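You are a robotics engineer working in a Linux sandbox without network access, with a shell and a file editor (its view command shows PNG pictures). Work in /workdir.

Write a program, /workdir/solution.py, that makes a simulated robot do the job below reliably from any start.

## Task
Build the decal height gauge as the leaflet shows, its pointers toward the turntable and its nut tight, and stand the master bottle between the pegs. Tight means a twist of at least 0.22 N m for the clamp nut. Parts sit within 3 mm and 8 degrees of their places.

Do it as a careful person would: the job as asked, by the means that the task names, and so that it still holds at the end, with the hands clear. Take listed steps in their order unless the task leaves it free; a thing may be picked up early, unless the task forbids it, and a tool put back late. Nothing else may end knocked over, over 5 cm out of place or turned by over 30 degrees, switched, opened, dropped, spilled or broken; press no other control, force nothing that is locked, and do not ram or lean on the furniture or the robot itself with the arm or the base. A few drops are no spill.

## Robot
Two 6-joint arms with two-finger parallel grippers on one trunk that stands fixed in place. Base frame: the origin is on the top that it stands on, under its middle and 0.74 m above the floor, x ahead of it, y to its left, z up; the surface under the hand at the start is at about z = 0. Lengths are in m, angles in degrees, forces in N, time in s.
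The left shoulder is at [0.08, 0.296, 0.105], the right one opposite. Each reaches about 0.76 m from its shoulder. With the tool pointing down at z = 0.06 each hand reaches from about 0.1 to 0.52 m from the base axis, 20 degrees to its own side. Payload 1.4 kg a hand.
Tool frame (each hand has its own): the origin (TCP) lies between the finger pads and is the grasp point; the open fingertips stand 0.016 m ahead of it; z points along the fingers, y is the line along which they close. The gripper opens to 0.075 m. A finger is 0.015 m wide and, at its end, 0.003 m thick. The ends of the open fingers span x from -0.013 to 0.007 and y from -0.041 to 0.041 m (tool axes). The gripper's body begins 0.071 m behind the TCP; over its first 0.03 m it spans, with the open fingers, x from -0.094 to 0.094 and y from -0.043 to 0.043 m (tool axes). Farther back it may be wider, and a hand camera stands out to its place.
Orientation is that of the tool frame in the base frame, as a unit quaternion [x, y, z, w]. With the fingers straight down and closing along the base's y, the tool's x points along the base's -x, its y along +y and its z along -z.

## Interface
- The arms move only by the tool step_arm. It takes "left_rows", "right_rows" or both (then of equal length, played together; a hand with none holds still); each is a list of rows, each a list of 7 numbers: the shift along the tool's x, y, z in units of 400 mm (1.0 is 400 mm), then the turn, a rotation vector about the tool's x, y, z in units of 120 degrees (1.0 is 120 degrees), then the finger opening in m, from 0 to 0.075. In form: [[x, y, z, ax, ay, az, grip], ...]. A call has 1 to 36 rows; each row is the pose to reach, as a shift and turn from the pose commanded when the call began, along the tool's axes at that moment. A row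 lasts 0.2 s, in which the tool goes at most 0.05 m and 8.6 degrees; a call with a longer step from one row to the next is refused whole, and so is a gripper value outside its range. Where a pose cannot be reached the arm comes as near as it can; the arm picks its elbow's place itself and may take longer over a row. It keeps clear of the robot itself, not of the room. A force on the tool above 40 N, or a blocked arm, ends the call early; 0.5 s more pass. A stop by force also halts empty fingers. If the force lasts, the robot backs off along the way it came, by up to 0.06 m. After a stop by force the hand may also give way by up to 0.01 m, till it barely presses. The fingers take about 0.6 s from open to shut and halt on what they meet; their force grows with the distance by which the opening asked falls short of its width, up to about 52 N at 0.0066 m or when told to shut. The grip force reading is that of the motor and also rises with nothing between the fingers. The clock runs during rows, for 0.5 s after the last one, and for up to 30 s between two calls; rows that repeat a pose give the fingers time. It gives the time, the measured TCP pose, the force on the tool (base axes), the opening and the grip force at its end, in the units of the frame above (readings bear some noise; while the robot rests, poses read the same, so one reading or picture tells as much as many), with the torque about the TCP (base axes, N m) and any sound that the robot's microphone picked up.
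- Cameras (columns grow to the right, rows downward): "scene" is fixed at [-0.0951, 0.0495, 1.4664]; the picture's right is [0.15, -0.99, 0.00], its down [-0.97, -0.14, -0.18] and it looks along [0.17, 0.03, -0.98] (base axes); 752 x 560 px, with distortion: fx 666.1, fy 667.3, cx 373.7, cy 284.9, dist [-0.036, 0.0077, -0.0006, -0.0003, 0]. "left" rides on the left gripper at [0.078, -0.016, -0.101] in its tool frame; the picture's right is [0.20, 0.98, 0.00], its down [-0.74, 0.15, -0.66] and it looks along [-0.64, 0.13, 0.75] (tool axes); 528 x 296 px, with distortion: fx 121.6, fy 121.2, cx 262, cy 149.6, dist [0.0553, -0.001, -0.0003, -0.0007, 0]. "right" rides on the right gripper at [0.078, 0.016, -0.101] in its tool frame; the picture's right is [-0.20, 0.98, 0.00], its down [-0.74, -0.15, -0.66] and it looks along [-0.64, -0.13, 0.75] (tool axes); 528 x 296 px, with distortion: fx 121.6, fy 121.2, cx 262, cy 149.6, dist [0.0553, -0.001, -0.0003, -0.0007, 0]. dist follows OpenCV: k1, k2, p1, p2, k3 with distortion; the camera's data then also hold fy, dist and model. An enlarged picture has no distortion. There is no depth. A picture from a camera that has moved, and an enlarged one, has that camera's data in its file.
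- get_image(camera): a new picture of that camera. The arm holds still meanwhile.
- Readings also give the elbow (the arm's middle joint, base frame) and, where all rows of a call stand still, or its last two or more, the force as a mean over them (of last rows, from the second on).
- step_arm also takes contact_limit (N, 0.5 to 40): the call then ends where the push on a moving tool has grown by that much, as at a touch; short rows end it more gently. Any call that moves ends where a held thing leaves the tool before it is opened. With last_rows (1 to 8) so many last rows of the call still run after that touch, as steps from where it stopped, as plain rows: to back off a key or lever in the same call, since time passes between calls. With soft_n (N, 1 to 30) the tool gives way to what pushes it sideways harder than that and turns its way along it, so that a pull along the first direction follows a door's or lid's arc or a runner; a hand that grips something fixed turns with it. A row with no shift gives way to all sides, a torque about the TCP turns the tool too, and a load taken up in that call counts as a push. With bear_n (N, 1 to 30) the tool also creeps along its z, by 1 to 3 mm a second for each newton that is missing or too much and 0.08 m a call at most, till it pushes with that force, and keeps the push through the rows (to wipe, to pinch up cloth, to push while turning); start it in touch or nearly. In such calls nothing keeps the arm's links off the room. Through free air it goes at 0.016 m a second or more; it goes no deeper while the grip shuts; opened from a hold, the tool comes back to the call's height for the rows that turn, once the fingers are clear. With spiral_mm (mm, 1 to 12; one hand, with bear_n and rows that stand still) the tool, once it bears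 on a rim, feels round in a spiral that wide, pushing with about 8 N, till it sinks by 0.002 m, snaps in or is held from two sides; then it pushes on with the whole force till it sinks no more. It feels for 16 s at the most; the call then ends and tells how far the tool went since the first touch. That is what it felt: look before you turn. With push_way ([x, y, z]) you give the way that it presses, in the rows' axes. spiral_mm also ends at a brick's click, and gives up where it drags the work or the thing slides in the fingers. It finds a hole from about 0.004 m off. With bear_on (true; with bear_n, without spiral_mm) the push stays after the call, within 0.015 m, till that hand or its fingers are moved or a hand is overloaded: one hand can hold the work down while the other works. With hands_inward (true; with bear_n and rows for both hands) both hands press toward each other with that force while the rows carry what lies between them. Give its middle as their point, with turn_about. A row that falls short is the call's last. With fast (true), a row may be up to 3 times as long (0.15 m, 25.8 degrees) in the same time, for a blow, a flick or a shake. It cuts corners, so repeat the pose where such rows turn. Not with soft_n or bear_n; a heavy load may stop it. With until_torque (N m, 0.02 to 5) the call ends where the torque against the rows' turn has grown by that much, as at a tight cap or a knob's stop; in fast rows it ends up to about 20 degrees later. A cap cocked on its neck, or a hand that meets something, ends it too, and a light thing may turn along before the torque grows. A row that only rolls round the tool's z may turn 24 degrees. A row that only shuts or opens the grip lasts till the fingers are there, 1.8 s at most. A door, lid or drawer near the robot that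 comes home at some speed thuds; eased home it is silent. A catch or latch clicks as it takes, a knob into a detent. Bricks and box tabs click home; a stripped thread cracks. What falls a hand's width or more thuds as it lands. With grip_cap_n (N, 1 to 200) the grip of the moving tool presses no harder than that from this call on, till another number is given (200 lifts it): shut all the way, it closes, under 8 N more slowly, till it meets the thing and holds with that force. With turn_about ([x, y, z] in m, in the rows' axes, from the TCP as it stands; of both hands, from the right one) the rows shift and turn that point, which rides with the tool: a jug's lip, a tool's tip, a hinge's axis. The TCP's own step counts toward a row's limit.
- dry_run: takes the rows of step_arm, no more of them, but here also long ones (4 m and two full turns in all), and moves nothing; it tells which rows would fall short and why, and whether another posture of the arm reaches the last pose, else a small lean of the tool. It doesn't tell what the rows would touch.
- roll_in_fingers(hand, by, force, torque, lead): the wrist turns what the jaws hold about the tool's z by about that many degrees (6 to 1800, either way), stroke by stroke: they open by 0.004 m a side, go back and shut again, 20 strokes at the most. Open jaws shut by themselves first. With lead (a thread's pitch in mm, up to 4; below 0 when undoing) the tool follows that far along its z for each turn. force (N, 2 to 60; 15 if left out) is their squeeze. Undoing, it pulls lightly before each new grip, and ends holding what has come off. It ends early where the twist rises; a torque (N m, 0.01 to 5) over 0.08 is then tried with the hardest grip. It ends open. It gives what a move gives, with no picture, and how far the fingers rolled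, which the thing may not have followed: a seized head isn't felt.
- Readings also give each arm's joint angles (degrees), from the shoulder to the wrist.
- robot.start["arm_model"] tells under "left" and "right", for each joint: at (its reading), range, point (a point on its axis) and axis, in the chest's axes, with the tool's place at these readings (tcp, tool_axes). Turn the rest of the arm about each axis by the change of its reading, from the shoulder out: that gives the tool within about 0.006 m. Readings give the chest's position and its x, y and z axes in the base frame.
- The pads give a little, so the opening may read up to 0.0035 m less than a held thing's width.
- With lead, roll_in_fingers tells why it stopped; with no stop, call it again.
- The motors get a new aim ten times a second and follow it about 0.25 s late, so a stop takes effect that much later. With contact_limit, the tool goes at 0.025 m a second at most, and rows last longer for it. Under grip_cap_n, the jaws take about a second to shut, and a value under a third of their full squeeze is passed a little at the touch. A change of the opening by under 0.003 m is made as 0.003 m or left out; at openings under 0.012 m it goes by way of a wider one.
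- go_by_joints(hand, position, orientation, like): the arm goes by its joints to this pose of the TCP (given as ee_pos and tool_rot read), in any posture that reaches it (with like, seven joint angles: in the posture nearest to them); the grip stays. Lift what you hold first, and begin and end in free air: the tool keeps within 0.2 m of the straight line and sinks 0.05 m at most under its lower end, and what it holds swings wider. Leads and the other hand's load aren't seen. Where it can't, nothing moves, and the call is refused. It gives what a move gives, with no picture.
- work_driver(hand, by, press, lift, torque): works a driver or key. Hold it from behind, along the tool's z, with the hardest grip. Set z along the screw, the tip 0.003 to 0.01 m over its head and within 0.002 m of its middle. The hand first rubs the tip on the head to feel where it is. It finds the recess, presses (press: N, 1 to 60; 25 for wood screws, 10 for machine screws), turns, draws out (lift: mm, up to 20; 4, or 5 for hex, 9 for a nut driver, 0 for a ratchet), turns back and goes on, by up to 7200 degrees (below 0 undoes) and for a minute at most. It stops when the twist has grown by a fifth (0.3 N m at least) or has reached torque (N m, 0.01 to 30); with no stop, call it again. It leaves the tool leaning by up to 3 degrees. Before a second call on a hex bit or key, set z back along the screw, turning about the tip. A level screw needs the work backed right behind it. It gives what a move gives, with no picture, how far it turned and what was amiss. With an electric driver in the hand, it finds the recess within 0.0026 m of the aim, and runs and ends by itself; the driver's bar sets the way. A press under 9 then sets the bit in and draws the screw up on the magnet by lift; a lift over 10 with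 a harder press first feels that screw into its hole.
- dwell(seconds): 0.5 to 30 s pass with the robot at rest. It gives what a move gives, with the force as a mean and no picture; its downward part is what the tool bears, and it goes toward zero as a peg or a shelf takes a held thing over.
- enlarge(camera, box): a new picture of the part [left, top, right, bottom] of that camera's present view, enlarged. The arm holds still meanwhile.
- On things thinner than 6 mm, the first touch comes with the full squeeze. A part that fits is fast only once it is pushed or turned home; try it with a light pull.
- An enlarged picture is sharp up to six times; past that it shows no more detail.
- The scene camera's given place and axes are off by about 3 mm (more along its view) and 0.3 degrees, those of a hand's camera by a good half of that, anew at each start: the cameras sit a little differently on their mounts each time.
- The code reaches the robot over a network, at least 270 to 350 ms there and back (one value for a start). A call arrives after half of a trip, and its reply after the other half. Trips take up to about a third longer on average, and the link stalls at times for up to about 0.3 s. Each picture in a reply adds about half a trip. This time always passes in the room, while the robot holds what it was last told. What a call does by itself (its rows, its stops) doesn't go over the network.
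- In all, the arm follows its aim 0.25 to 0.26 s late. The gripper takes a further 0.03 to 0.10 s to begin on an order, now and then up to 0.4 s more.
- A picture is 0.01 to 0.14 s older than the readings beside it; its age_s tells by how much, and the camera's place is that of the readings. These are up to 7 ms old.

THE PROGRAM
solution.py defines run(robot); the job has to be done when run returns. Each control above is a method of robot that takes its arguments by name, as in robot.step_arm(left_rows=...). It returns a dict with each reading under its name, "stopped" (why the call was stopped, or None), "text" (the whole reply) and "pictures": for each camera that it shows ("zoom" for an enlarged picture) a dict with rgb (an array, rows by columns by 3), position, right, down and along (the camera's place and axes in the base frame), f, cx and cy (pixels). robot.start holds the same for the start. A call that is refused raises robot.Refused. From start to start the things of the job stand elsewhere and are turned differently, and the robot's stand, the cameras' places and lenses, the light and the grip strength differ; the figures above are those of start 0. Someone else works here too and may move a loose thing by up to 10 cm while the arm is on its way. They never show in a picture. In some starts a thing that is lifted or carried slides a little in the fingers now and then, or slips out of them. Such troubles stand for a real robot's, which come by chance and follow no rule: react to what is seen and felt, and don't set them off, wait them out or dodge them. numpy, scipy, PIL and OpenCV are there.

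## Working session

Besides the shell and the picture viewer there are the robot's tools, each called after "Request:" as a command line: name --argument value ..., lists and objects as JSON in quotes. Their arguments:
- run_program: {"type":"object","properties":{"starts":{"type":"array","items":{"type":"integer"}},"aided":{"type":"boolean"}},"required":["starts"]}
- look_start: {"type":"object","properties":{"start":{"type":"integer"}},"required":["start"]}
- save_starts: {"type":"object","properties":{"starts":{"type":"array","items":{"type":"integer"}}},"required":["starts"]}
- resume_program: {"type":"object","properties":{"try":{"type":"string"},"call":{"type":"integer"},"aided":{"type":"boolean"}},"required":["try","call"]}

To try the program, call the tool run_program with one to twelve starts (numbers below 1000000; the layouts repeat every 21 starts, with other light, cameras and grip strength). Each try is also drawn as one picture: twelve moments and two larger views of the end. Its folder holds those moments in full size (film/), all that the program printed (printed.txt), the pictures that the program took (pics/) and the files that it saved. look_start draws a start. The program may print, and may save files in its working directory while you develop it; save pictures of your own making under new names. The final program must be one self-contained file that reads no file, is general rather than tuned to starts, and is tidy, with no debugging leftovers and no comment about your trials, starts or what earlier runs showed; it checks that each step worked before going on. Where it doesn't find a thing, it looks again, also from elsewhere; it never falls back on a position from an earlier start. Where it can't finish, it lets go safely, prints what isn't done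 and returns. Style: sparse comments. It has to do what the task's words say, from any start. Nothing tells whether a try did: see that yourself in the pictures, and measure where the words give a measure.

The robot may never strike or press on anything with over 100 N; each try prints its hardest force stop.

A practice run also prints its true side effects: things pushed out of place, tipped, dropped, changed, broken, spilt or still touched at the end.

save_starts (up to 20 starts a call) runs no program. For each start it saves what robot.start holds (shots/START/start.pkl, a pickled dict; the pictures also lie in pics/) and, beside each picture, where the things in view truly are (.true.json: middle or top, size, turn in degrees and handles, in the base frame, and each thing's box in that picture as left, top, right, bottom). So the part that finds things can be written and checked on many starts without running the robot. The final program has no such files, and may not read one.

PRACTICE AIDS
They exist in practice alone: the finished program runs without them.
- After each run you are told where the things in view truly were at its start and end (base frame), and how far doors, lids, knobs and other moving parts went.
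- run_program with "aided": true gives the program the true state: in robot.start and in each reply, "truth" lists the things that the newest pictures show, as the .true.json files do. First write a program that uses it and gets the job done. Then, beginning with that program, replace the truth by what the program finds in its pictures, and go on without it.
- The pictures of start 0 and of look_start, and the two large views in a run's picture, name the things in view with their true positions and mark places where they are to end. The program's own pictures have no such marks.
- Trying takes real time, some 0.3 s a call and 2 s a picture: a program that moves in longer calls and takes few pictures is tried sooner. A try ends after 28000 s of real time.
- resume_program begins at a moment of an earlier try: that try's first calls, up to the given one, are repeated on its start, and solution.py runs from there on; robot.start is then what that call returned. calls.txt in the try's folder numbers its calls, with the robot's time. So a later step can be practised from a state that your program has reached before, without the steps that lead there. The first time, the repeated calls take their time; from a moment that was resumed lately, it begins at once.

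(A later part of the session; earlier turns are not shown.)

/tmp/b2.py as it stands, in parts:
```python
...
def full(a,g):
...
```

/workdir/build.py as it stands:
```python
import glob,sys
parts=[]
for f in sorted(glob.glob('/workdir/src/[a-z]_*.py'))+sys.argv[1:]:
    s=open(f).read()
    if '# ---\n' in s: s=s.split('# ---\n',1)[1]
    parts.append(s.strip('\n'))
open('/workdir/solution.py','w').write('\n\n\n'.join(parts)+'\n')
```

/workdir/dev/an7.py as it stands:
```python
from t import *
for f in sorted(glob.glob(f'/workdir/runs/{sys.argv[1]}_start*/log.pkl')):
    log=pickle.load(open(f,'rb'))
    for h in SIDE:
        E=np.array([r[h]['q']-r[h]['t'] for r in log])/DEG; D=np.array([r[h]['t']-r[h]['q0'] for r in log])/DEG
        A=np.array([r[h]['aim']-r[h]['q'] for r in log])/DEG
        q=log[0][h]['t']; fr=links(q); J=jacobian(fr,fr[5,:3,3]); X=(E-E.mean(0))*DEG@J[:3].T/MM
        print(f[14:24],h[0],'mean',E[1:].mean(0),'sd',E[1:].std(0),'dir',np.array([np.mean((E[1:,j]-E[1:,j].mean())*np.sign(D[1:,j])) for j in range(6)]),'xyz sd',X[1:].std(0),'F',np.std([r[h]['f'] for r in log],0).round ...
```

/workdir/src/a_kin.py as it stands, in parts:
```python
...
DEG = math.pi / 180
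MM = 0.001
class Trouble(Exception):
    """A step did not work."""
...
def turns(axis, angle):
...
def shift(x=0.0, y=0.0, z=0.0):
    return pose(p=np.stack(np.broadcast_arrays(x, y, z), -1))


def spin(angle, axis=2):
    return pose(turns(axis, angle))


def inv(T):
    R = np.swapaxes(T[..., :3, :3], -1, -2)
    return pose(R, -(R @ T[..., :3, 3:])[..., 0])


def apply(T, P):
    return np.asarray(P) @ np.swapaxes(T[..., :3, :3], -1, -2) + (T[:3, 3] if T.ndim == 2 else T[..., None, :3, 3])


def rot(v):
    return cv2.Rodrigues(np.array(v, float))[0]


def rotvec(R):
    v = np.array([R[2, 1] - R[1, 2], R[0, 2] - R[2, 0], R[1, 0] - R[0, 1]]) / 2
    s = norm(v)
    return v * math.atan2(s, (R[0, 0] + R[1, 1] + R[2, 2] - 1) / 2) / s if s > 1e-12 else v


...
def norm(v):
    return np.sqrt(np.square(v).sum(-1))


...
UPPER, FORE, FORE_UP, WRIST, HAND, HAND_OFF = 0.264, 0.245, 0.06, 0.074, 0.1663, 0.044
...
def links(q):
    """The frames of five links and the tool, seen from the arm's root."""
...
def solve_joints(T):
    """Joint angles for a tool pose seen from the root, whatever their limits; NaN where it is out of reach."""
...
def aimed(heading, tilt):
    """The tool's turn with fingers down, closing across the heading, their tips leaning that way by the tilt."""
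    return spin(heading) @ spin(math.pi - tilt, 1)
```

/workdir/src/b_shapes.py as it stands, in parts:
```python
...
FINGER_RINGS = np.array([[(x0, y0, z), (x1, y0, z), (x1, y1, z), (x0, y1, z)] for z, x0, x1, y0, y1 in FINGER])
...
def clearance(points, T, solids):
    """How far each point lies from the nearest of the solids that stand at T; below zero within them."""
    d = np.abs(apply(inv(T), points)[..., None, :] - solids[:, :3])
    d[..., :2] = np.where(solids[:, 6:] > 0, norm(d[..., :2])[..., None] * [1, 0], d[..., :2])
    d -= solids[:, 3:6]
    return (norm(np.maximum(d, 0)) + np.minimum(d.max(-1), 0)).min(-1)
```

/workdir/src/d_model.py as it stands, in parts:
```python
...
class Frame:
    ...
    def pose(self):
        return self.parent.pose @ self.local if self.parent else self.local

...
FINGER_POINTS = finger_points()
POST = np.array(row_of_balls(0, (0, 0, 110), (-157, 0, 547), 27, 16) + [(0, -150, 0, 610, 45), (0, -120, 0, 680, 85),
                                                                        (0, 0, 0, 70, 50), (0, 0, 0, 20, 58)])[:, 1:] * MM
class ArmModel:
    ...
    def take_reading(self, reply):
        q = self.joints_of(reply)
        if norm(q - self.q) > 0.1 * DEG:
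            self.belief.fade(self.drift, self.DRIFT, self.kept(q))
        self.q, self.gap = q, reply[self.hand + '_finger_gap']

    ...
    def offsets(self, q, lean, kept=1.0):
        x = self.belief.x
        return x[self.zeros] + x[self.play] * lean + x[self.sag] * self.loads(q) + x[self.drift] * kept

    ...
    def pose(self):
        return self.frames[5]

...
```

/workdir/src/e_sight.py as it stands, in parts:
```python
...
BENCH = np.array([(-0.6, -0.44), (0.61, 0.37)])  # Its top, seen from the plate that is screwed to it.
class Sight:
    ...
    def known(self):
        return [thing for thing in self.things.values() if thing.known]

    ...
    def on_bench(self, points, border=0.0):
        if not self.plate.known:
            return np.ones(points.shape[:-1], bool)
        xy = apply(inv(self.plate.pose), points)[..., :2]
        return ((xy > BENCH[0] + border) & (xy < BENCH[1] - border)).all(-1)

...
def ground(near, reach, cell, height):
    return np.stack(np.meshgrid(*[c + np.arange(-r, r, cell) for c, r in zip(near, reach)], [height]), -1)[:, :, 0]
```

Request:
run_program --starts '[0,21,42,63,84,105]'

```text
start 0: the program ran to its end; ended at 68 s after 37 calls; force stops 0; side effects: none; picture: runs/012_start0/film.png
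truly, at the start (base frame, m): bronze bush middle [0.125, 0.001, 0.011], turned -69.0 degrees; thrust bearing middle [0.291, 0.355, 0.006], turned -179.0 degrees; turntable cross middle [0.193, 0.535, 0.007], turned -11.0 degrees; centring peg middle [0.38, 0.553, 0.017], turned -90.0 degrees; centring peg middle [0.38, 0.508, 0.017], turned -90.0 degrees; centring peg middle [0.38, 0.463, 0.017], turned -90.0 degrees; centring peg middle [0.385, 0.382, 0.014], turned 50.0 degrees; square column middle [0.446, 0.103, 0.103], turned -75.0 degrees; yellow spacer middle [0.14, 0.136, 0.008], turned -124.0 degrees; yellow pointer middle [0.29, -0.053, 0.006], turned -169.0 degrees; green spacer middle [0.415, 0.219, 0.014], turned -153.0 degrees; green pointer middle [0.397, -0.197, 0.006], turned -147.0 degrees; orange spacer middle [0.031, -0.16, 0.023], turned 29.0 degrees; orange pointer middle [0.284, 0.026, 0.006], turned -168.0 degrees; purple spacer middle [0.473, -0.038, 0.01], turned 8.0 degrees; purple pointer middle [0.404, -0.103, 0.006], turned -180.0 degrees
truly, at the end (base frame, m): bronze bush middle [0.125, 0.001, 0.011], turned -69.0 degrees; thrust bearing middle [0.291, 0.355, 0.006], turned -179.0 degrees; turntable cross middle [0.193, 0.535, 0.007], turned -11.0 degrees; centring peg middle [0.38, 0.553, 0.017], turned -90.0 degrees; centring peg middle [0.38, 0.508, 0.017], turned -90.0 degrees; centring peg middle [0.38, 0.463, 0.017], turned -90.0 degrees; centring peg middle [0.385, 0.382, 0.014], turned 50.0 degrees; square column middle [0.446, 0.103, 0.103], turned -75.0 degrees; yellow spacer middle [0.14, 0.136, 0.008], turned -124.0 degrees; yellow pointer middle [0.29, -0.053, 0.006], turned -169.0 degrees; green spacer middle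 [0.415, 0.219, 0.014], turned -153.0 degrees; green pointer middle [0.397, -0.197, 0.006], turned -147.0 degrees; orange spacer middle [0.031, -0.16, 0.023], turned 29.0 degrees; orange pointer middle [0.284, 0.026, 0.006], turned -168.0 degrees; purple spacer middle [0.473, -0.038, 0.01], turned 8.0 degrees; purple pointer middle [0.404, -0.103, 0.006], turned -180.0 degrees
time_s: 67.5
left_ee_pos: [0.383, 0.2191, 0.2196]
left_tool_rot: [0.006, 0.992, -0.023, 0.121]
left_force: [-2.7, 1.1, -2.3]
left_ft_torque: [-0.08, -0.04, -0.09]
left_finger_gap: 0.075
left_gripper_force: 0.1
left_joint angles: [12.7, 14.3, 0.0, 65.5, 86.1, 90.4, 11.9]
left_elbow: [0.1431, 0.2811, 0.3609]
left hand out of reach, approached as far as the arm can: row 2 (row 2: joint 4 at its end (1 is at the shoulder); short by 0.018 m and 0.0 degrees)
right_ee_pos: [0.3904, -0.3068, 0.1346]
right_tool_rot: [0.006, 0.994, -0.007, 0.107]
right_force: [3.4, -0.3, 2.4]
right_ft_torque: [-0.02, 0.08, -0.05]
right_finger_gap: 0.075
right_gripper_force: 0.0
right_joint angles: [-0.8, 11.0, 0.0, 89.5, 67.2, 90.7, -0.2]
right_elbow: [0.1301, -0.301, 0.3639]
left joints allow a turn about the tool's z of: [140.0, -110.0]
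chest position: [0.0001, 0.0001, 0.1049]
chest axes: [[1.0, 0.0, 0.0], [0.0, 1.0, 0.0], [0.0, 0.0, 1.0]]
None

start 21: the program ran to its end; ended at 112 s after 37 calls; force stops 0; side effects: none; picture: runs/012_start21/film.png
truly, at the start (base frame, m): bronze bush middle [0.125, 0.001, 0.011], turned -69.0 degrees; thrust bearing middle [0.291, 0.355, 0.006], turned -179.0 degrees; turntable cross middle [0.193, 0.535, 0.007], turned -11.0 degrees; centring peg middle [0.38, 0.553, 0.017], turned -90.0 degrees; centring peg middle [0.38, 0.508, 0.017], turned -90.0 degrees; centring peg middle [0.38, 0.463, 0.017], turned -90.0 degrees; centring peg middle [0.385, 0.382, 0.014], turned 50.0 degrees; square column middle [0.446, 0.103, 0.103], turned -75.0 degrees; yellow spacer middle [0.14, 0.136, 0.008], turned -124.0 degrees; yellow pointer middle [0.29, -0.053, 0.006], turned -169.0 degrees; green spacer middle [0.415, 0.219, 0.014], turned -153.0 degrees; green pointer middle [0.397, -0.197, 0.006], turned -147.0 degrees; orange spacer middle [0.031, -0.16, 0.023], turned 29.0 degrees; orange pointer middle [0.284, 0.026, 0.006], turned -168.0 degrees; purple spacer middle [0.473, -0.038, 0.01], turned 8.0 degrees; purple pointer middle [0.404, -0.103, 0.006], turned -180.0 degrees
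truly, at the end (base frame, m): bronze bush middle [0.125, 0.001, 0.011], turned -69.0 degrees; thrust bearing middle [0.291, 0.355, 0.006], turned -179.0 degrees; turntable cross middle [0.193, 0.535, 0.007], turned -11.0 degrees; centring peg middle [0.38, 0.553, 0.017], turned -90.0 degrees; centring peg middle [0.38, 0.508, 0.017], turned -90.0 degrees; centring peg middle [0.38, 0.463, 0.017], turned -90.0 degrees; centring peg middle [0.385, 0.382, 0.014], turned 50.0 degrees; square column middle [0.446, 0.103, 0.103], turned -75.0 degrees; yellow spacer middle [0.14, 0.136, 0.008], turned -124.0 degrees; yellow pointer middle [0.29, -0.053, 0.006], turned -169.0 degrees; green spacer middle [0.415, 0.219, 0.014], turned -153.0 degrees; green pointer middle [0.397, -0.197, 0.006], turned -147.0 degrees; orange spacer middle [0.031, -0.16, 0.023], turned 29.0 degrees; orange pointer middle [0.284, 0.026, 0.006], turned -168.0 degrees; purple spacer middle [0.473, -0.038, 0.01], turned 8.0 degrees; purple pointer middle [0.404, -0.103, 0.006], turned -180.0 degrees
time_s: 111.7
left_ee_pos: [0.3512, 0.2284, 0.229]
left_tool_rot: [-0.012, 0.992, -0.051, 0.115]
left_force: [-1.1, -0.5, -2.0]
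left_ft_torque: [-0.01, -0.05, 0.04]
left_finger_gap: 0.075
left_gripper_force: 0.2
left_joint angles: [10.3, 7.3, 0.0, 71.9, 86.7, 86.9, 12.2]
left_elbow: [0.1129, 0.2899, 0.3671]
left hand out of reach, approached as far as the arm can: row 3 (row 3: joint 4 at its end (1 is at the shoulder); short by 0.031 m and 0.0 degrees)
right_ee_pos: [0.3969, -0.2801, 0.1404]
right_tool_rot: [0.007, 0.996, -0.01, 0.087]
right_force: [-0.9, -0.5, 0.0]
right_ft_torque: [0.04, -0.05, 0.03]
right_finger_gap: 0.075
right_gripper_force: 0.1
right_joint angles: [3.7, 15.0, 0.0, 83.1, 72.0, 91.9, 4.4]
right_elbow: [0.1479, -0.2941, 0.36]
left joints allow a turn about the tool's z of: [140.0, -110.0]
chest position: [0.0001, 0.0, 0.105]
chest axes: [[1.0, 0.0, 0.0], [0.0, 1.0, 0.0], [0.0, 0.0, 1.0]]
None

start 42: the program ran to its end; ended at 112 s after 37 calls; force stops 0; side effects: none; picture: runs/012_start42/film.png
truly, at the start (base frame, m): bronze bush middle [0.125, 0.001, 0.011], turned -69.0 degrees; thrust bearing middle [0.291, 0.355, 0.006], turned -179.0 degrees; turntable cross middle [0.193, 0.535, 0.007], turned -11.0 degrees; centring peg middle [0.38, 0.553, 0.017], turned -90.0 degrees; centring peg middle [0.38, 0.508, 0.017], turned -90.0 degrees; centring peg middle [0.38, 0.463, 0.017], turned -90.0 degrees; centring peg middle [0.385, 0.382, 0.014], turned 50.0 degrees; square column middle [0.446, 0.103, 0.103], turned -75.0 degrees; yellow spacer middle [0.14, 0.136, 0.008], turned -124.0 degrees; yellow pointer middle [0.29, -0.053, 0.006], turned -169.0 degrees; green spacer middle [0.415, 0.219, 0.014], turned -153.0 degrees; green pointer middle [0.397, -0.197, 0.006], turned -147.0 degrees; orange spacer middle [0.031, -0.16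, 0.023], turned 29.0 degrees; orange pointer middle [0.284, 0.026, 0.006], turned -168.0 degrees; purple spacer middle [0.473, -0.038, 0.01], turned 8.0 degrees; purple pointer middle [0.404, -0.103, 0.006], turned -180.0 degrees
truly, at the end (base frame, m): bronze bush middle [0.125, 0.001, 0.011], turned -69.0 degrees; thrust bearing middle [0.291, 0.355, 0.006], turned -179.0 degrees; turntable cross middle [0.193, 0.535, 0.007], turned -11.0 degrees; centring peg middle [0.38, 0.553, 0.017], turned -90.0 degrees; centring peg middle [0.38, 0.508, 0.017], turned -90.0 degrees; centring peg middle [0.38, 0.463, 0.017], turned -90.0 degrees; centring peg middle [0.385, 0.382, 0.014], turned 50.0 degrees; square column middle [0.446, 0.103, 0.103], turned -75.0 degrees; yellow spacer middle [0.14, 0.136, 0.008], turned -124.0 degrees; yellow pointer middle [0.29, -0.053, 0.006], turned -169.0 degrees; green spacer middle [0.415, 0.219, 0.014], turned -153.0 degrees; green pointer middle [0.397, -0.197, 0.006], turned -147.0 degrees; orange spacer middle [0.031, -0.16, 0.023], turned 29.0 degrees; orange pointer middle [0.284, 0.026, 0.006], turned -168.0 degrees; purple spacer middle [0.473, -0.038, 0.01], turned 8.0 degrees; purple pointer middle [0.404, -0.103, 0.006], turned -180.0 degrees
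time_s: 111.8
left_ee_pos: [0.3589, 0.2195, 0.2157]
left_tool_rot: [-0.002, 0.994, -0.043, 0.1]
left_force: [-1.0, -0.1, -1.4]
left_ft_torque: [-0.01, -0.07, 0.03]
left_finger_gap: 0.075
left_gripper_force: 0.1
left_joint angles: [12.0, 10.0, 0.0, 71.8, 85.9, 87.7, 12.5]
left_elbow: [0.1249, 0.2861, 0.365]
left hand out of reach, approached as far as the arm can: row 2 (row 2: joint 4 at its end (1 is at the shoulder); short by 0.015 m and 0.0 degrees)
right_ee_pos: [0.4003, -0.3065, 0.153]
right_tool_rot: [0.011, 0.993, 0.012, 0.115]
right_force: [1.0, 0.3, 0.6]
right_ft_torque: [0.01, 0.0, -0.01]
right_finger_gap: 0.075
right_gripper_force: 0.1
right_joint angles: [-1.9, 12.8, 0.0, 83.1, 70.9, 88.3, -0.5]
right_elbow: [0.1381, -0.3029, 0.3621]
left joints allow a turn about the tool's z of: [140.0, -110.0]
chest position: [-0.0001, 0.0, 0.1049]
chest axes: [[1.0, 0.0, 0.0], [0.0, 1.0, 0.0], [0.0, 0.0, 1.0]]
None

start 63: the program ran to its end; ended at 81 s after 37 calls; force stops 0; side effects: none; picture: runs/012_start63/film.png
truly, at the start (base frame, m): bronze bush middle [0.125, 0.001, 0.011], turned -69.0 degrees; thrust bearing middle [0.291, 0.355, 0.006], turned -179.0 degrees; turntable cross middle [0.193, 0.535, 0.007], turned -11.0 degrees; centring peg middle [0.38, 0.553, 0.017], turned -90.0 degrees; centring peg middle [0.38, 0.508, 0.017], turned -90.0 degrees; centring peg middle [0.38, 0.463, 0.017], turned -90.0 degrees; centring peg middle [0.385, 0.382, 0.014], turned 50.0 degrees; square column middle [0.446, 0.103, 0.103], turned -75.0 degrees; yellow spacer middle [0.14, 0.136, 0.008], turned -124.0 degrees; yellow pointer middle [0.29, -0.053, 0.006], turned -169.0 degrees; green spacer middle [0.415, 0.219, 0.014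], turned -153.0 degrees; green pointer middle [0.397, -0.197, 0.006], turned -147.0 degrees; orange spacer middle [0.031, -0.16, 0.023], turned 29.0 degrees; orange pointer middle [0.284, 0.026, 0.006], turned -168.0 degrees; purple spacer middle [0.473, -0.038, 0.01], turned 8.0 degrees; purple pointer middle [0.404, -0.103, 0.006], turned -180.0 degrees
truly, at the end (base frame, m): bronze bush middle [0.125, 0.001, 0.011], turned -69.0 degrees; thrust bearing middle [0.291, 0.355, 0.006], turned -179.0 degrees; turntable cross middle [0.193, 0.535, 0.007], turned -11.0 degrees; centring peg middle [0.38, 0.553, 0.017], turned -90.0 degrees; centring peg middle [0.38, 0.508, 0.017], turned -90.0 degrees; centring peg middle [0.38, 0.463, 0.017], turned -90.0 degrees; centring peg middle [0.385, 0.382, 0.014], turned 50.0 degrees; square column middle [0.446, 0.103, 0.103], turned -75.0 degrees; yellow spacer middle [0.14, 0.136, 0.008], turned -124.0 degrees; yellow pointer middle [0.29, -0.053, 0.006], turned -169.0 degrees; green spacer middle [0.415, 0.219, 0.014], turned -153.0 degrees; green pointer middle [0.397, -0.197, 0.006], turned -147.0 degrees; orange spacer middle [0.031, -0.16, 0.023], turned 29.0 degrees; orange pointer middle [0.284, 0.026, 0.006], turned -168.0 degrees; purple spacer middle [0.473, -0.038, 0.01], turned 8.0 degrees; purple pointer middle [0.404, -0.103, 0.006], turned -180.0 degrees
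time_s: 80.7
left_ee_pos: [0.3699, 0.2228, 0.2199]
left_tool_rot: [0.013, 0.993, -0.033, 0.11]
left_force: [-0.2, 0.8, -0.2]
left_ft_torque: [0.0, -0.02, 0.0]
left_finger_gap: 0.075
left_gripper_force: 0.0
left_joint angles: [11.9, 12.1, 0.0, 68.3, 86.5, 88.7, 10.5]
left_elbow: [0.134, 0.2839, 0.3632]
left hand out of reach, approached as far as the arm can: row 3 (row 3: joint 4 at its end (1 is at the shoulder); short by 0.035 m and 0.0 degrees)
right_ee_pos: [0.3735, -0.3035, 0.1249]
right_tool_rot: [-0.007, 0.997, 0.023, 0.079]
right_force: [1.6, -0.7, 0.4]
right_ft_torque: [-0.04, 0.04, -0.03]
right_finger_gap: 0.075
right_gripper_force: 0.0
right_joint angles: [-1.9, 10.3, 0.0, 92.5, 68.2, 87.0, -2.4]
right_elbow: [0.1269, -0.302, 0.365]
left joints allow a turn about the tool's z of: [130.0, -110.0]
chest position: [-0.0, -0.0001, 0.1051]
chest axes: [[1.0, 0.0, 0.0], [0.0, 1.0, 0.0], [0.0, 0.0, 1.0]]
None

start 84: the program ran to its end; ended at 111 s after 37 calls; force stops 0; side effects: none; picture: runs/012_start84/film.png
truly, at the start (base frame, m): bronze bush middle [0.125, 0.001, 0.011], turned -69.0 degrees; thrust bearing middle [0.291, 0.355, 0.006], turned -179.0 degrees; turntable cross middle [0.193, 0.535, 0.007], turned -11.0 degrees; centring peg middle [0.38, 0.553, 0.017], turned -90.0 degrees; centring peg middle [0.38, 0.508, 0.017], turned -90.0 degrees; centring peg middle [0.38, 0.463, 0.017], turned -90.0 degrees; centring peg middle [0.385, 0.382, 0.014], turned 50.0 degrees; square column middle [0.446, 0.103, 0.103], turned -75.0 degrees; yellow spacer middle [0.14, 0.136, 0.008], turned -124.0 degrees; yellow pointer middle [0.29, -0.053, 0.006], turned -169.0 degrees; green spacer middle [0.415, 0.219, 0.014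], turned -153.0 degrees; green pointer middle [0.397, -0.197, 0.006], turned -147.0 degrees; orange spacer middle [0.031, -0.16, 0.023], turned 29.0 degrees; orange pointer middle [0.284, 0.026, 0.006], turned -168.0 degrees; purple spacer middle [0.473, -0.038, 0.01], turned 8.0 degrees; purple pointer middle [0.404, -0.103, 0.006], turned -180.0 degrees
truly, at the end (base frame, m): bronze bush middle [0.125, 0.001, 0.011], turned -69.0 degrees; thrust bearing middle [0.291, 0.355, 0.006], turned -179.0 degrees; turntable cross middle [0.193, 0.535, 0.007], turned -11.0 degrees; centring peg middle [0.38, 0.553, 0.017], turned -90.0 degrees; centring peg middle [0.38, 0.508, 0.017], turned -90.0 degrees; centring peg middle [0.38, 0.463, 0.017], turned -90.0 degrees; centring peg middle [0.385, 0.382, 0.014], turned 50.0 degrees; square column middle [0.446, 0.103, 0.103], turned -75.0 degrees; yellow spacer middle [0.14, 0.136, 0.008], turned -124.0 degrees; yellow pointer middle [0.29, -0.053, 0.006], turned -169.0 degrees; green spacer middle [0.415, 0.219, 0.014], turned -153.0 degrees; green pointer middle [0.397, -0.197, 0.006], turned -147.0 degrees; orange spacer middle [0.031, -0.16, 0.023], turned 29.0 degrees; orange pointer middle [0.284, 0.026, 0.006], turned -168.0 degrees; purple spacer middle [0.473, -0.038, 0.01], turned 8.0 degrees; purple pointer middle [0.404, -0.103, 0.006], turned -180.0 degrees
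time_s: 110.8
left_ee_pos: [0.3593, 0.2196, 0.2221]
left_tool_rot: [-0.003, 0.993, -0.032, 0.11]
left_force: [-3.2, -0.1, -1.9]
left_ft_torque: [-0.05, 0.0, -0.02]
left_finger_gap: 0.075
left_gripper_force: 0.1
left_joint angles: [12.7, 10.0, 0.0, 70.2, 86.7, 89.2, 13.2]
left_elbow: [0.1239, 0.2851, 0.3648]
left hand out of reach, approached as far as the arm can: row 3 (row 3: joint 4 at its end (1 is at the shoulder); short by 0.039 m and 0.0 degrees)
right_ee_pos: [0.3773, -0.3075, 0.1349]
right_tool_rot: [-0.001, 0.996, 0.023, 0.086]
right_force: [1.8, -0.5, 0.8]
right_ft_torque: [-0.01, -0.01, -0.02]
right_finger_gap: 0.075
right_gripper_force: 0.0
right_joint angles: [-2.6, 10.5, 0.0, 90.0, 69.7, 86.9, -2.5]
right_elbow: [0.1278, -0.303, 0.3649]
left joints allow a turn about the tool's z of: [140.0, -110.0]
chest position: [-0.0002, -0.0001, 0.105]
chest axes: [[1.0, 0.0, 0.0], [0.0, 1.0, 0.0], [0.0, 0.0, 1.0]]
None

start 105: the program ran to its end; ended at 154 s after 37 calls; force stops 0; side effects: none; picture: runs/012_start105/film.png
truly, at the start (base frame, m): bronze bush middle [0.125, 0.001, 0.011], turned -69.0 degrees; thrust bearing middle [0.291, 0.355, 0.006], turned -179.0 degrees; turntable cross middle [0.193, 0.535, 0.007], turned -11.0 degrees; centring peg middle [0.38, 0.553, 0.017], turned -90.0 degrees; centring peg middle [0.38, 0.508, 0.017], turned -90.0 degrees; centring peg middle [0.38, 0.463, 0.017], turned -90.0 degrees; centring peg middle [0.385, 0.382, 0.014], turned 50.0 degrees; square column middle [0.446, 0.103, 0.103], turned -75.0 degrees; yellow spacer middle [0.14, 0.136, 0.008], turned -124.0 degrees; yellow pointer middle [0.29, -0.053, 0.006], turned -169.0 degrees; green spacer middle [0.415, 0.219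, 0.014], turned -153.0 degrees; green pointer middle [0.397, -0.197, 0.006], turned -147.0 degrees; orange spacer middle [0.031, -0.16, 0.023], turned 29.0 degrees; orange pointer middle [0.284, 0.026, 0.006], turned -168.0 degrees; purple spacer middle [0.473, -0.038, 0.01], turned 8.0 degrees; purple pointer middle [0.404, -0.103, 0.006], turned -180.0 degrees
truly, at the end (base frame, m): bronze bush middle [0.125, 0.001, 0.011], turned -69.0 degrees; thrust bearing middle [0.291, 0.355, 0.006], turned -179.0 degrees; turntable cross middle [0.193, 0.535, 0.007], turned -11.0 degrees; centring peg middle [0.38, 0.553, 0.017], turned -90.0 degrees; centring peg middle [0.38, 0.508, 0.017], turned -90.0 degrees; centring peg middle [0.38, 0.463, 0.017], turned -90.0 degrees; centring peg middle [0.385, 0.382, 0.014], turned 50.0 degrees; square column middle [0.446, 0.103, 0.103], turned -75.0 degrees; yellow spacer middle [0.14, 0.136, 0.008], turned -124.0 degrees; yellow pointer middle [0.29, -0.053, 0.006], turned -169.0 degrees; green spacer middle [0.415, 0.219, 0.014], turned -153.0 degrees; green pointer middle [0.397, -0.197, 0.006], turned -147.0 degrees; orange spacer middle [0.031, -0.16, 0.023], turned 29.0 degrees; orange pointer middle [0.284, 0.026, 0.006], turned -168.0 degrees; purple spacer middle [0.473, -0.038, 0.01], turned 8.0 degrees; purple pointer middle [0.404, -0.103, 0.006], turned -180.0 degrees
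time_s: 153.7
left_ee_pos: [0.3706, 0.2109, 0.2191]
left_tool_rot: [0.008, 0.993, -0.023, 0.113]
left_force: [-3.6, 1.2, -3.4]
left_ft_torque: [-0.03, -0.05, -0.04]
left_finger_gap: 0.075
left_gripper_force: 0.0
left_joint angles: [14.5, 12.8, 0.0, 67.6, 86.4, 90.6, 13.5]
left_elbow: [0.1359, 0.2799, 0.3621]
left hand out of reach, approached as far as the arm can: row 3 (row 3: joint 4 at its end (1 is at the shoulder); short by 0.039 m and 0.0 degrees)
right_ee_pos: [0.3755, -0.2851, 0.1327]
right_tool_rot: [0.005, 0.995, 0.018, 0.097]
right_force: [1.3, -0.9, -0.2]
right_ft_torque: [0.0, 0.0, 0.01]
right_finger_gap: 0.075
right_gripper_force: 0.1
right_joint angles: [1.5, 8.7, 0.0, 92.7, 67.4, 88.2, 2.2]
right_elbow: [0.1201, -0.2981, 0.3659]
left joints allow a turn about the tool's z of: [140.0, -100.0]
chest position: [0.0001, -0.0001, 0.105]
chest axes: [[1.0, 0.0, 0.0], [0.0, 1.0, 0.0], [0.0, 0.0, 1.0]]
None
```

```bash
cd /workdir/dev; python an7.py 012; cat ../runs/012_start0/printed.txt; for s in 0 21 42 63 84 105; do tail -2 ../runs/012_start$s/calls.txt | head -1; done
```

```text
012_start0 l mean [-0.02  0.03  0.1   0.01  0.06  0.06] sd [0.14 0.36 0.24 0.16 0.23 0.26] dir [ 0.09 -0.29  0.09  0.07  0.17  0.23] xyz sd [0.85 0.94 1.99] F [3.4 1.1 2.1]
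012_start0 r mean [-0.    0.08  0.2  -0.04  0.01  0.  ] sd [0.12 0.35 0.26 0.18 0.18 0.33] dir [ 0.08 -0.29 -0.06  0.03  0.12  0.3 ] xyz sd [0.83 0.81 1.49] F [3.4 0.5 2.1]
012_start1 l mean [-0.05 -0.02  0.17  0.1   0.01  0.  ] sd [0.14 0.54 0.34 0.28 0.2  0.19] dir [-0.1  -0.48 -0.28 -0.23 -0.16 -0.16] xyz sd [0.88 0.74 2.39] F [1.8 0.6 1.1]
012_start1 r mean [-0.02  0.12  0.07  0.07  0.02  0.02] sd [0.12 0.55 0.3  0.3  0.24 0.15] dir [-0.09 -0.49 -0.25 -0.27 -0.2  -0.11] xyz sd [1.19 0.68 1.99] F [2.1 0.5 1.1]
012_start2 l mean [0.04 0.28 0.02 0.16 0.02 0.11] sd [0.15 0.51 0.25 0.23 0.13 0.17] dir [-0.12 -0.42 -0.18 -0.16 -0.08 -0.1 ] xyz sd [1.21 0.78 2.14] F [1.7 0.7 0.9]
012_start2 r mean [0.07 0.17 0.1  0.13 0.   0.02] sd [0.12 0.48 0.26 0.26 0.18 0.14] dir [-0.09 -0.44 -0.19 -0.19 -0.14 -0.09] xyz sd [0.95 0.63 1.97] F [1.8 0.5 0.9]
012_start4 l mean [-0.06  0.14  0.14  0.07  0.01  0.03] sd [0.08 0.33 0.17 0.11 0.08 0.09] dir [-0.03 -0.28 -0.   -0.04 -0.03  0.01] xyz sd [0.57 0.44 1.99] F [1.2 0.5 0.9]
012_start4 r mean [0.01 0.13 0.12 0.08 0.02 0.06] sd [0.07 0.34 0.17 0.11 0.09 0.09] dir [ 0.   -0.28 -0.02 -0.01 -0.01  0.02] xyz sd [0.52 0.36 1.9 ] F [1.  0.4 0.6]
012_start6 l mean [ 0.    0.14  0.17  0.14 -0.1   0.03] sd [0.17 0.59 0.32 0.3  0.25 0.25] dir [-0.14 -0.53 -0.27 -0.25 -0.19 -0.21] xyz sd [1.4  1.01 3.02] F [2.  0.4 1.1]
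012_start6 r mean [0.09 0.03 0.18 0.03 0.   0.12] sd [0.13 0.61 0.42 0.37 0.26 0.23] dir [-0.09 -0.56 -0.35 -0.31 -0.22 -0.18] xyz sd [1.2  0.89 1.94] F [2.2 0.6 1.2]
012_start8 l mean [ 0.01  0.27  0.1   0.1  -0.08  0.09] sd [0.15 0.54 0.34 0.29 0.21 0.24] dir [-0.12 -0.45 -0.27 -0.26 -0.18 -0.2 ] xyz sd [1.28 0.98 2.21] F [2.1 0.6 1. ]
012_start8 r mean [ 0.02  0.27  0.12  0.07  0.01 -0.01] sd [0.14 0.54 0.32 0.29 0.25 0.17] dir [-0.1  -0.44 -0.25 -0.24 -0.23 -0.12] xyz sd [0.98 0.94 2.29] F [2.  0.4 1.1]
time_s: 67.5
left_ee_pos: [0.383, 0.2191, 0.2196]
left_tool_rot: [0.006, 0.992, -0.023, 0.121]
left_force: [-2.7, 1.1, -2.3]
left_ft_torque: [-0.08, -0.04, -0.09]
left_finger_gap: 0.075
left_gripper_force: 0.1
left_joint angles: [12.7, 14.3, 0.0, 65.5, 86.1, 90.4, 11.9]
left_elbow: [0.1431, 0.2811, 0.3609]
left hand out of reach, approached as far as the arm can: row 2 (row 2: joint 4 at its end (1 is at the shoulder); short by 0.018 m and 0.0 degrees)
right_ee_pos: [0.3904, -0.3068, 0.1346]
right_tool_rot: [0.006, 0.994, -0.007, 0.107]
right_force: [3.4, -0.3, 2.4]
right_ft_torque: [-0.02, 0.08, -0.05]
right_finger_gap: 0.075
right_gripper_force: 0.0
right_joint angles: [-0.8, 11.0, 0.0, 89.5, 67.2, 90.7, -0.2]
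right_elbow: [0.1301, -0.301, 0.3639]
left joints allow a turn about the tool's z of: [140.0, -110.0]
chest position: [0.0001, 0.0001, 0.1049]
chest axes: [[1.0, 0.0, 0.0], [0.0, 1.0, 0.0], [0.0, 0.0, 1.0]]
None
36 66.2 s step_arm
36 110.2 s step_arm
36 110.5 s step_arm
36 79.3 s step_arm
36 109.4 s step_arm
36 152.2 s step_arm
```

```bash
cd /workdir
cat > src/f_arm.py <<'E'
from e_sight import *
# ---
OPEN = 0.075
PAD = np.array([0.0005, 0, 0.008])  # Where the pads hold a part, in the tool's frame.


def between(A, B, shares):
    turn = rotvec(B[:3, :3] @ A[:3, :3].T)
    return np.array([pose(rot(turn * s) @ A[:3, :3], A[:3, 3] + (B[:3, 3] - A[:3, 3]) * s) for s in shares])


def effort(path):
    """For each step of a joint path, the share of a row that it takes."""
    T = links(path)[:, 5]
    turn = np.arccos(np.clip(((T[1:, :3, :3] * T[:-1, :3, :3]).sum((1, 2)) - 1) / 2, -1, 1))
    return np.max([norm(np.diff(T[:, :3, 3], axis=0)) / 0.04, turn / (7 * DEG),
                   np.abs(np.diff(path, axis=0)).max(1) / (8 * DEG)], 0)


def paced(path, pace=1.0):
    """Rows along a joint path that start and stop gently."""
    done = np.concatenate([[0], np.cumsum(effort(path) + 1e-9)]) / pace
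    count = math.ceil(done[-1] + 1.8)
    speed = np.minimum(np.minimum(np.arange(1, count + 1), np.arange(count, 0, -1)) / 2.8, 1)
    return np.stack([np.interp(np.cumsum(speed) / speed.sum() * done[-1], done, joint) for joint in path.T], 1)


class Arm(ArmModel):
    """Moves an arm. Its joints stick, so fine moves shake their aims by about as much as they lag."""
    SLACK = np.array([0.3, 1.0, -0.9, 0.8, -0.75, 0.9]) * DEG

    def __init__(self, belief, hand, robot):
        super().__init__(belief, hand, robot.start)
        self.robot, self.pair, self.reply = robot, [self], robot.start
        self.aim, self.droop, self.sure = self.q.copy(), np.zeros(6), False
        self.grip, self.load = OPEN, None

    @property
    def angles(self):
        return self.q + self.offsets(self.q, self.lean)

    @property
    def goal(self):
        """The true angles at which the present aim would leave the arm if nothing held it back."""
        q = self.aim + self.droop
        return q + self.offsets(q, 0)

    def solve(self, T):
        return solve_joints(inv(self.root.pose) @ T)

    def leeway(self, angles):
        """How far the nearest joint is from its end; below zero where out of reach."""
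        q = angles - self.belief.x[self.zeros]
        return np.nan_to_num(np.minimum(q - self.low, self.high - q).min(-1), nan=-1)

    def aims_for(self, path):
        return np.array([angles - self.offsets(angles - self.belief.x[self.zeros], 0) for angles in path]) - self.droop

    def hear(self, reply):
        for arm in self.pair:
            arm.take_reading(reply)
            arm.reply, arm.lean = reply, np.clip((arm.aim + arm.droop - arm.q) / np.abs(arm.SLACK), -1, 1)

    def play(self, aims, grip=None, **options):
        """Runs through joint aims, a row each; False if the robot cut that short."""
        aims = np.clip(aims, self.low, self.high)
        self.grip = self.grip if grip is None else float(np.clip(grip, 0, OPEN))
        steps = np.ceil(effort(np.vstack([self.aim, aims])) / 1.2 + 1e-6).astype(int)
        aims = np.vstack([np.linspace(b, a, n, endpoint=False)[::-1] for a, b, n in zip([self.aim, *aims], aims, steps)])
        for part in np.array_split(aims, math.ceil(len(aims) / 36)):
            rows = [[*(T[:3, 3] / 0.4).tolist(), *(rotvec(T[:3, :3]) / (120 * DEG)).tolist(), self.grip]
                    for T in inv(links(self.aim)[5]) @ links(part)[:, 5]]
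            self.aim = part[-1]
            self.hear(self.robot.step_arm(**{self.hand + '_rows': rows}, **options))
            if self.reply['stopped'] or 'out of reach' in self.reply['text']:
                self.aim, self.sure = self.q.copy(), False
                return False
        return True

    def take_aim(self):
        """In free air: tells the robot the aim outright, as rows only add to the aim that it has."""
        q, s = np.clip(self.aim, self.low + DEG, self.high - DEG), self.side
        T = self.origin @ links(q)[5]
        like = np.array([-s * q[0], q[1], 0, q[2] + 90 * DEG, q[3], s * q[4] + 90 * DEG, -s * q[5]]) / DEG
        try:
            reply = self.robot.go_by_joints(hand=self.hand, position=T[:3, 3].tolist(), like=like.tolist(),
                                            orientation=Rotation.from_matrix(T[:3, :3]).as_quat().tolist())
        except self.robot.Refused:
            return
        self.aim, self.sure = q, True
        self.hear(reply)

    def follow(self, legs, grip=None):
        rows = np.vstack([paced(leg) for leg in legs])
        return self.play(self.aims_for(rows), grip)

    def line(self, T, count):
        """Joint angles along the straight way of the tool from its aim to a pose."""
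        path = self.solve(between(self.root.pose @ links(self.goal)[5], T, np.arange(count + 1) / count))
        if self.leeway(path[1:]).min() < -1.5 * DEG:
            raise Trouble(f'the {self.hand} hand cannot reach that far')
        return path

    def slide(self, path, start=1.2, calm=8):
        """Follows a path a row a step with shaking aims, then lets the shaking die away."""
        aims = self.aims_for(path)
        size = np.concatenate([np.full(len(aims), start), np.linspace(1.5, 0.75, calm)])
        signs = np.where(np.arange(len(size))[::-1] // 2 % 2, -1, 1)
        aims = np.vstack([aims, np.repeat(aims[-1:], calm + 1, 0)])
        return self.play(aims + np.append(size * signs, 0)[:, None] * self.SLACK)

    def glide(self, T, speed=0.05, free=True):
        """Takes the tool straight to a pose; in free air it learns how far the joints rest off their aims."""
        here = self.root.pose @ links(self.goal)[5]
        rows = max(norm(T[:3, 3] - here[:3, 3]) / (0.2 * speed), norm(rotvec(T[:3, :3] @ here[:3, :3].T)) / (4 * DEG))
        done = self.slide(self.line(T, math.ceil(rows + 0.01))[1:], calm=10 if free else 6)
        if done and free:
            self.droop += 0.6 * np.clip(self.q - self.aim - self.droop, -1.5 * DEG, 1.5 * DEG)
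        return done

    def dart(self, T, pace=0.6):
        return self.play(self.aims_for(paced(self.line(T, 12), pace)))

    def set_grip(self, width, **options):
        return self.play([self.aim] * 2, width, **options)
E
cat > src/g_room.py <<'E'
from f_arm import *
# ---
class Room:
    """All that one arm must keep clear of."""
    MARGIN = 0.018

    def __init__(self, sight, arm, ceiling=0.0):
        self.arm, self.ceiling = arm, ceiling
        self.things = [(thing, thing.pose, thing.middle) for thing in sight.known() if thing is not arm.load]
        self.walls = inv(sight.plate.pose)
        other = arm.pair[arm.pair[0] is arm]
        self.balls = np.vstack([POST, np.c_[other.balls(other.frames), other.radii][other.radii > 0.015],
                                np.c_[apply(other.pose, [(-0.04, 0, -0.06), (0, 0, -0.02)]), [0.075, 0.055]]])
        self.margins = np.where(arm.ball_links == 5, 3 * MM, 9 * MM)

    def to_things(self, points, radii, skip=()):
        least = np.minimum(points[..., 2] - radii - self.ceiling, 0.06)
        seen = apply(self.walls, points)
        least = np.minimum(least, np.minimum(BENCH[1, 0] - seen[..., 0], seen[..., 1] - BENCH[0, 1]) - radii - 0.006)
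        radii = np.broadcast_to(radii, least.shape)
        flat, low, high = points.reshape(-1, 3), points.min((0, 1)) - 0.1, points.max((0, 1)) + 0.1
        for thing, T, middle in self.things:
            size = thing.kind.shape.radius
            if thing not in skip and (middle > low - size).all() and (middle < high + size).all():
                near = (np.square(flat - middle).sum(1).reshape(least.shape) < np.square(radii + size + 0.03))
                gaps = clearance(points[near], T, thing.kind.solids) - radii[near] - thing.vague
                least[near] = np.minimum(least[near], gaps)
        return least.min(1)

    @staticmethod
    def to_balls(points, radii, centres, sizes):
        square = np.square(points).sum(-1)[..., None] + np.square(centres).sum(-1)[..., None, :]
        square -= 2 * points @ np.swapaxes(centres, -1, -2)
        return (np.sqrt(np.maximum(square, 0)) - sizes - radii[:, None]).min((1, 2))

    def gaps(self, angles, gap, load=None, coarse=False):
        """For each posture the least room about the arm, its fingers at that gap and the points that they hold."""
        arm, link = self.arm, self.arm.ball_links
        frames = arm.root.pose @ links(angles)
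        balls, radii = arm.balls(frames), arm.radii + self.margins
        finger = FINGER_POINTS[::3 if coarse else 1] + [0, gap / 2, 0]
        tips = apply(frames[:, 5], np.vstack([finger, finger * [1, -1, 1]] + ([] if load is None else [load])))
        high = balls[:, link > 1], radii[link > 1]
        hand = np.hstack([balls[:, link > 3], tips[:, ::5]]), np.append(radii[link > 3], 0 * tips[0, ::5, 0] + 0.008)
        upper = balls[:, link == 1] + [0, 0, self.ceiling], radii[link == 1]
        return np.min([self.to_things(*high), self.to_things(*upper), self.to_things(tips, 0.0),
                       self.to_balls(*high, self.balls[:, :3], self.balls[:, 3]),
                       self.to_balls(*hand, self.balls[:, :3], self.balls[:, 3]),
                       self.to_balls(*hand, balls[:, link < 2], arm.radii[link < 2]),
                       self.to_balls(hand[0][:, 4:], hand[1][4:], balls[:, link == 2], arm.radii[link == 2]) + 0.02,
                       norm(frames[:, 4, :2, 3] - frames[:, 0, :2, 3]) - 0.07], 0)

    def path(self, start, end, gap):
        """Corners of a free way between two postures, or None."""
        arm, dice = self.arm, np.random.default_rng(1)
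        load = arm.load and apply(inv(arm.pose) @ arm.load.pose, arm.load.kind.shape.skin[::4])
        ends = np.array([start, end])
        tight, weights = self.gaps(ends, gap, load, True) - 0.002, np.array([0.35, 0.4, 0.35, 0.22, 0.17, 0.08])

        def far(a, b):
            return norm((a - b) * weights)

        def free(a, b):
            way = np.linspace(a, b, int(far(a, b) / 0.012) + 2)
            for part in (way[2::5], way) if len(way) > 10 else (way,):
                need = np.minimum((tight + 0.12 * far(part[:, None], ends)).min(1), self.MARGIN)
                if (self.gaps(part, gap, load, True) < need).any():
                    return False
            return True

        def raised(angles, by):
            T = shift(z=by) @ links(angles)[5]
            for lean in np.arange(0, 70, 5) * DEG:
                higher = solve_joints(pose(rot(-lean * turns(2, angles[0])[:, 1]) @ T[:3, :3], T[:3, 3]))
                if arm.leeway(higher) > 2 * DEG:
                    return higher
            return angles

        def shortened(way):
            short = [way[0]]
            while len(way) > 1:
                way = way[next((k for k in range(len(way) - 1, 1, -1) if free(way[0], way[k])), 1):]
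                short.append(way[0])
            return short

        if free(start, end):
            return [start, end]
        heights = links(ends)[:, 5, 2, 3] + arm.origin[2, 3]
        for level in (0.09, 0.13, 0.18, 0.25, 0.32, 0.4, 0.48):
            way = [start, *(raised(a, max(level - z, 0.02)) for a, z in zip(ends, heights)), end]
            if all(free(a, b) for a, b in zip(way, way[1:])):
                return shortened(way)
        trees = [[start]], [[end]]
        for k in range(1200):
            grown, other = trees[k % 2], trees[1 - k % 2]
            if k % 3:
                aim = grown[dice.integers(len(grown))][-1] + dice.normal(0, 0.35, 6)
            else:
                aim = dice.uniform(arm.low, arm.high)
            branch = min(grown, key=lambda way: far(way[-1], aim))
            step = branch[-1] + (aim - branch[-1]) * min(1.0, dice.uniform(0.04, 0.25) / far(aim, branch[-1]))
            if arm.leeway(step) > 2 * DEG and free(branch[-1], step):
                grown.append(branch + [step])
                meeting = min(other, key=lambda way: far(way[-1], step))
                if free(step, meeting[-1]):
                    return shortened((grown[-1] + meeting[::-1])[::-1 if k % 2 else 1])
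        return None


class Station:
    """Where a part rests, how far it must rise to come free, and the height of any post that it goes over."""

    def __init__(self, T, depth=0.0, post=None):
        self.pose, self.depth, self.post = T, depth, post


Grasp = namedtuple('Grasp', 'key tool')
Stance = namedtuple('Stance', 'cost tool short rise')
TILTS = np.array([-32, -24, -12, 0, 10, 20, 28, 35, 42, 47, 57, 66, 78, 90, 102, 114, 122, -43, -57]) * DEG
SPARE = 0.005  # Between an open finger and its part.
FINGER_END = FINGER_RINGS[:, :2].reshape(-1, 3) * MM - PAD


def grasps(kind, T, flat):
    """Poses of the tool in the frame of a part at T; those of one key differ only by the part's symmetry."""
    up, found = T[2, :3], []
    for k, (x, z, heading) in enumerate(kind.grips):
        if kind.folds:
            copies = np.arange(kind.folds) * 2 * math.pi / kind.folds
        elif abs(up[2]) > 0.9:
            copies = np.arange(24) * math.pi / 12
        else:
            copies = math.atan2(up[1], up[0]) + np.array([0, math.pi])
        for tilt in TILTS:
            R = aimed(heading, tilt)
            height = z if flat else max(z, kind.floor + 2 * MM - (FINGER_END @ R[2, :3]).min())
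            if height < kind.height + 3 * MM:
                found += [Grasp((k, tilt), spin(copy) @ shift(x, 0, height) @ R @ shift(*-PAD)) for copy in copies]
    return found


def stances(room, kind, stations, flat=False):
    """For each station, and each key of grasp that works there, the best way to hold the tool."""
    arm, rows = room.arm, []
    for n, station in enumerate(stations):
        top = apply(station.pose, kind.shape.a)[:, 2].max()
        for key, tool in grasps(kind, station.pose, flat):
            T, short = station.pose @ tool, 0.0
            if abs(T[2, 1]) > 0.1 or T[2, 2] > 0.1:
                continue
            tips = apply(T, FINGER_END + PAD)[:, 2].min()
            if station.post and T[2, 2] < -0.55:
                headroom = (0.059 - 0.004 * abs(T[2, 0])) / -T[2, 2]
                short = max(0.0, station.post - apply(T, PAD)[2] - headroom)
            rise = max(station.depth + 0.02, top + 0.012 - tips)
            rows.append((n, key, tool, T, short, rise))
    best = [{} for _ in stations]
    if not rows:
        return best
    T = np.array([row[3] for row in rows])
    short, rise = np.array([row[4:] for row in rows]).T
    angles = arm.solve(shift(z=np.stack([short, (short + rise) / 2, rise], 1)) @ T[:, None])
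    leeway = arm.leeway(angles).min(1)
    ok = np.flatnonzero((leeway > 2.5 * DEG) & (np.abs(angles[:, :, 4]) < 70 * DEG).all(1))
    for part in np.array_split(ok, len(ok) // 100 + 1) if len(ok) else ():
        gaps = room.gaps(angles[part].reshape(-1, 6), kind.width + 2 * SPARE).reshape(-1, 3).min(1)
        for i, gap in zip(part[gaps > 0.6 * MM], gaps[gaps > 0.6 * MM]):
            n, key, tool, T = rows[i][:4]
            stretch = norm(links(angles[i, 2])[3, :3, 3]) / (UPPER + math.hypot(FORE, FORE_UP) + 0.02)
            cost = (0.15 * max(0.0, 10 - leeway[i] / DEG) + 0.7 * max(0.0, 2 - gap / MM) + short[i] / 0.03
                    + 0.5 * abs(angles[i, 0, 4]) + 0.25 * abs(angles[i, 0, 5]) + 1.2 * abs(T[2, 0] + 0.15) ** 2
                    + 15 * max(0.0, stretch - 0.85))
            if key not in best[n] or cost < best[n][key].cost:
                best[n][key] = Stance(cost, tool, short[i], rise[i])
    return best


Move = namedtuple('Move', 'cost arm pick place station')


def best_move(arm, picks, places, station):
    moves = [Move(picks[key].cost + places[key].cost + 0.3 * key[0], arm, picks[key], places[key], station)
             for key in picks if key in places]
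    return min(moves, key=lambda move: move.cost, default=Move(math.inf, arm, None, None, station))


def free_stations(sight, room, thing, rests):
    """Free places on the bench, in several turns, where a part may be put down to be taken anew."""
    kind, dice = thing.kind, np.random.default_rng(2)
    points = ground((0.3, 0), (0.3, 0.45), 0.03, 0.03).reshape(-1, 3)
    points = points[sight.on_bench(points, 0.06)]
    points = points[dice.permutation(len(points))]
    roots = np.array([arm.origin[:2, 3] for arm in sight.arms])
    reach = norm(points[:, None, :2] - roots)
    points = points[(reach.min(1) > 0.19) & (norm(points[:, :2]) > 0.12)]
    points = points[np.argsort(norm(points[:, None, :2] - roots).max(1) + dice.uniform(0, 0.15, len(points)))]
    stations = []
    for rest in rests:
        yaws = np.arange(12) * math.pi / 6 / max(kind.folds, 1) if kind.folds or rest[2, 2] < 0.9 else [0.0]
        centred = shift(*-apply(rest, kind.shape.middle) * [1, 1, 0]) @ rest
        for yaw in yaws:
            T = shift(points[:, 0], points[:, 1]) @ spin(yaw) @ centred
            gaps = room.to_things(apply(T, kind.shape.skin[::8]) * [1, 1, 0] + [0, 0, 0.006], 0.0, [thing], False)
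            stations += [Station(U) for U in T[gaps > 0.024][:max(3, 24 // len(yaws))]]
    return stations


def plan_move(sight, thing, target, shunned=()):
    """The next move that brings a part nearer its station: there, or to a free place from which it can get there."""
    kind, source = thing.kind, sight.station_of(thing)
    flat = abs(source.pose[2, 2]) < 0.9
    rooms = [Room(sight, arm) for arm in sight.arms]
    picks = [{key: stance for key, stance in stances(room, kind, [source], flat)[0].items()
              if not any(room.arm is move.arm and np.allclose(stance.tool, move.pick.tool) for move in shunned)}
             for room in rooms]
    for room in rooms:
        room.things = [entry for entry in room.things if entry[0] is not thing]
    direct = [best_move(room.arm, pick, stances(room, kind, [target], flat)[0], target) for room, pick in zip(rooms, picks)]
    best = min(direct, key=lambda move: move.cost)
    if best.cost > 7:
        places = [stances(room, kind, [target])[0] for room in rooms]
        stations = free_stations(sight, rooms[0], thing, [np.eye(4)] * kind.stands + kind.rests[1:2] * flat)
        options = [(stances(room, kind, stations, flat), stances(room, kind, stations)) for room in rooms]
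        for n, station in enumerate(stations):
            first = min((best_move(room.arm, pick, option[0][n], station) for room, pick, option in zip(rooms, picks, options)),
                        key=lambda move: move.cost)
            then = min(best_move(None, option[1][n], place, None).cost for option, place in zip(options, places))
            if first.cost + then + 1 < best.cost:
                best = first._replace(cost=first.cost + then + 1)
    if best.pick is None:
        raise Trouble(f'no way to move the {thing.name}')
    return best
E
```

```text
(no output)
```

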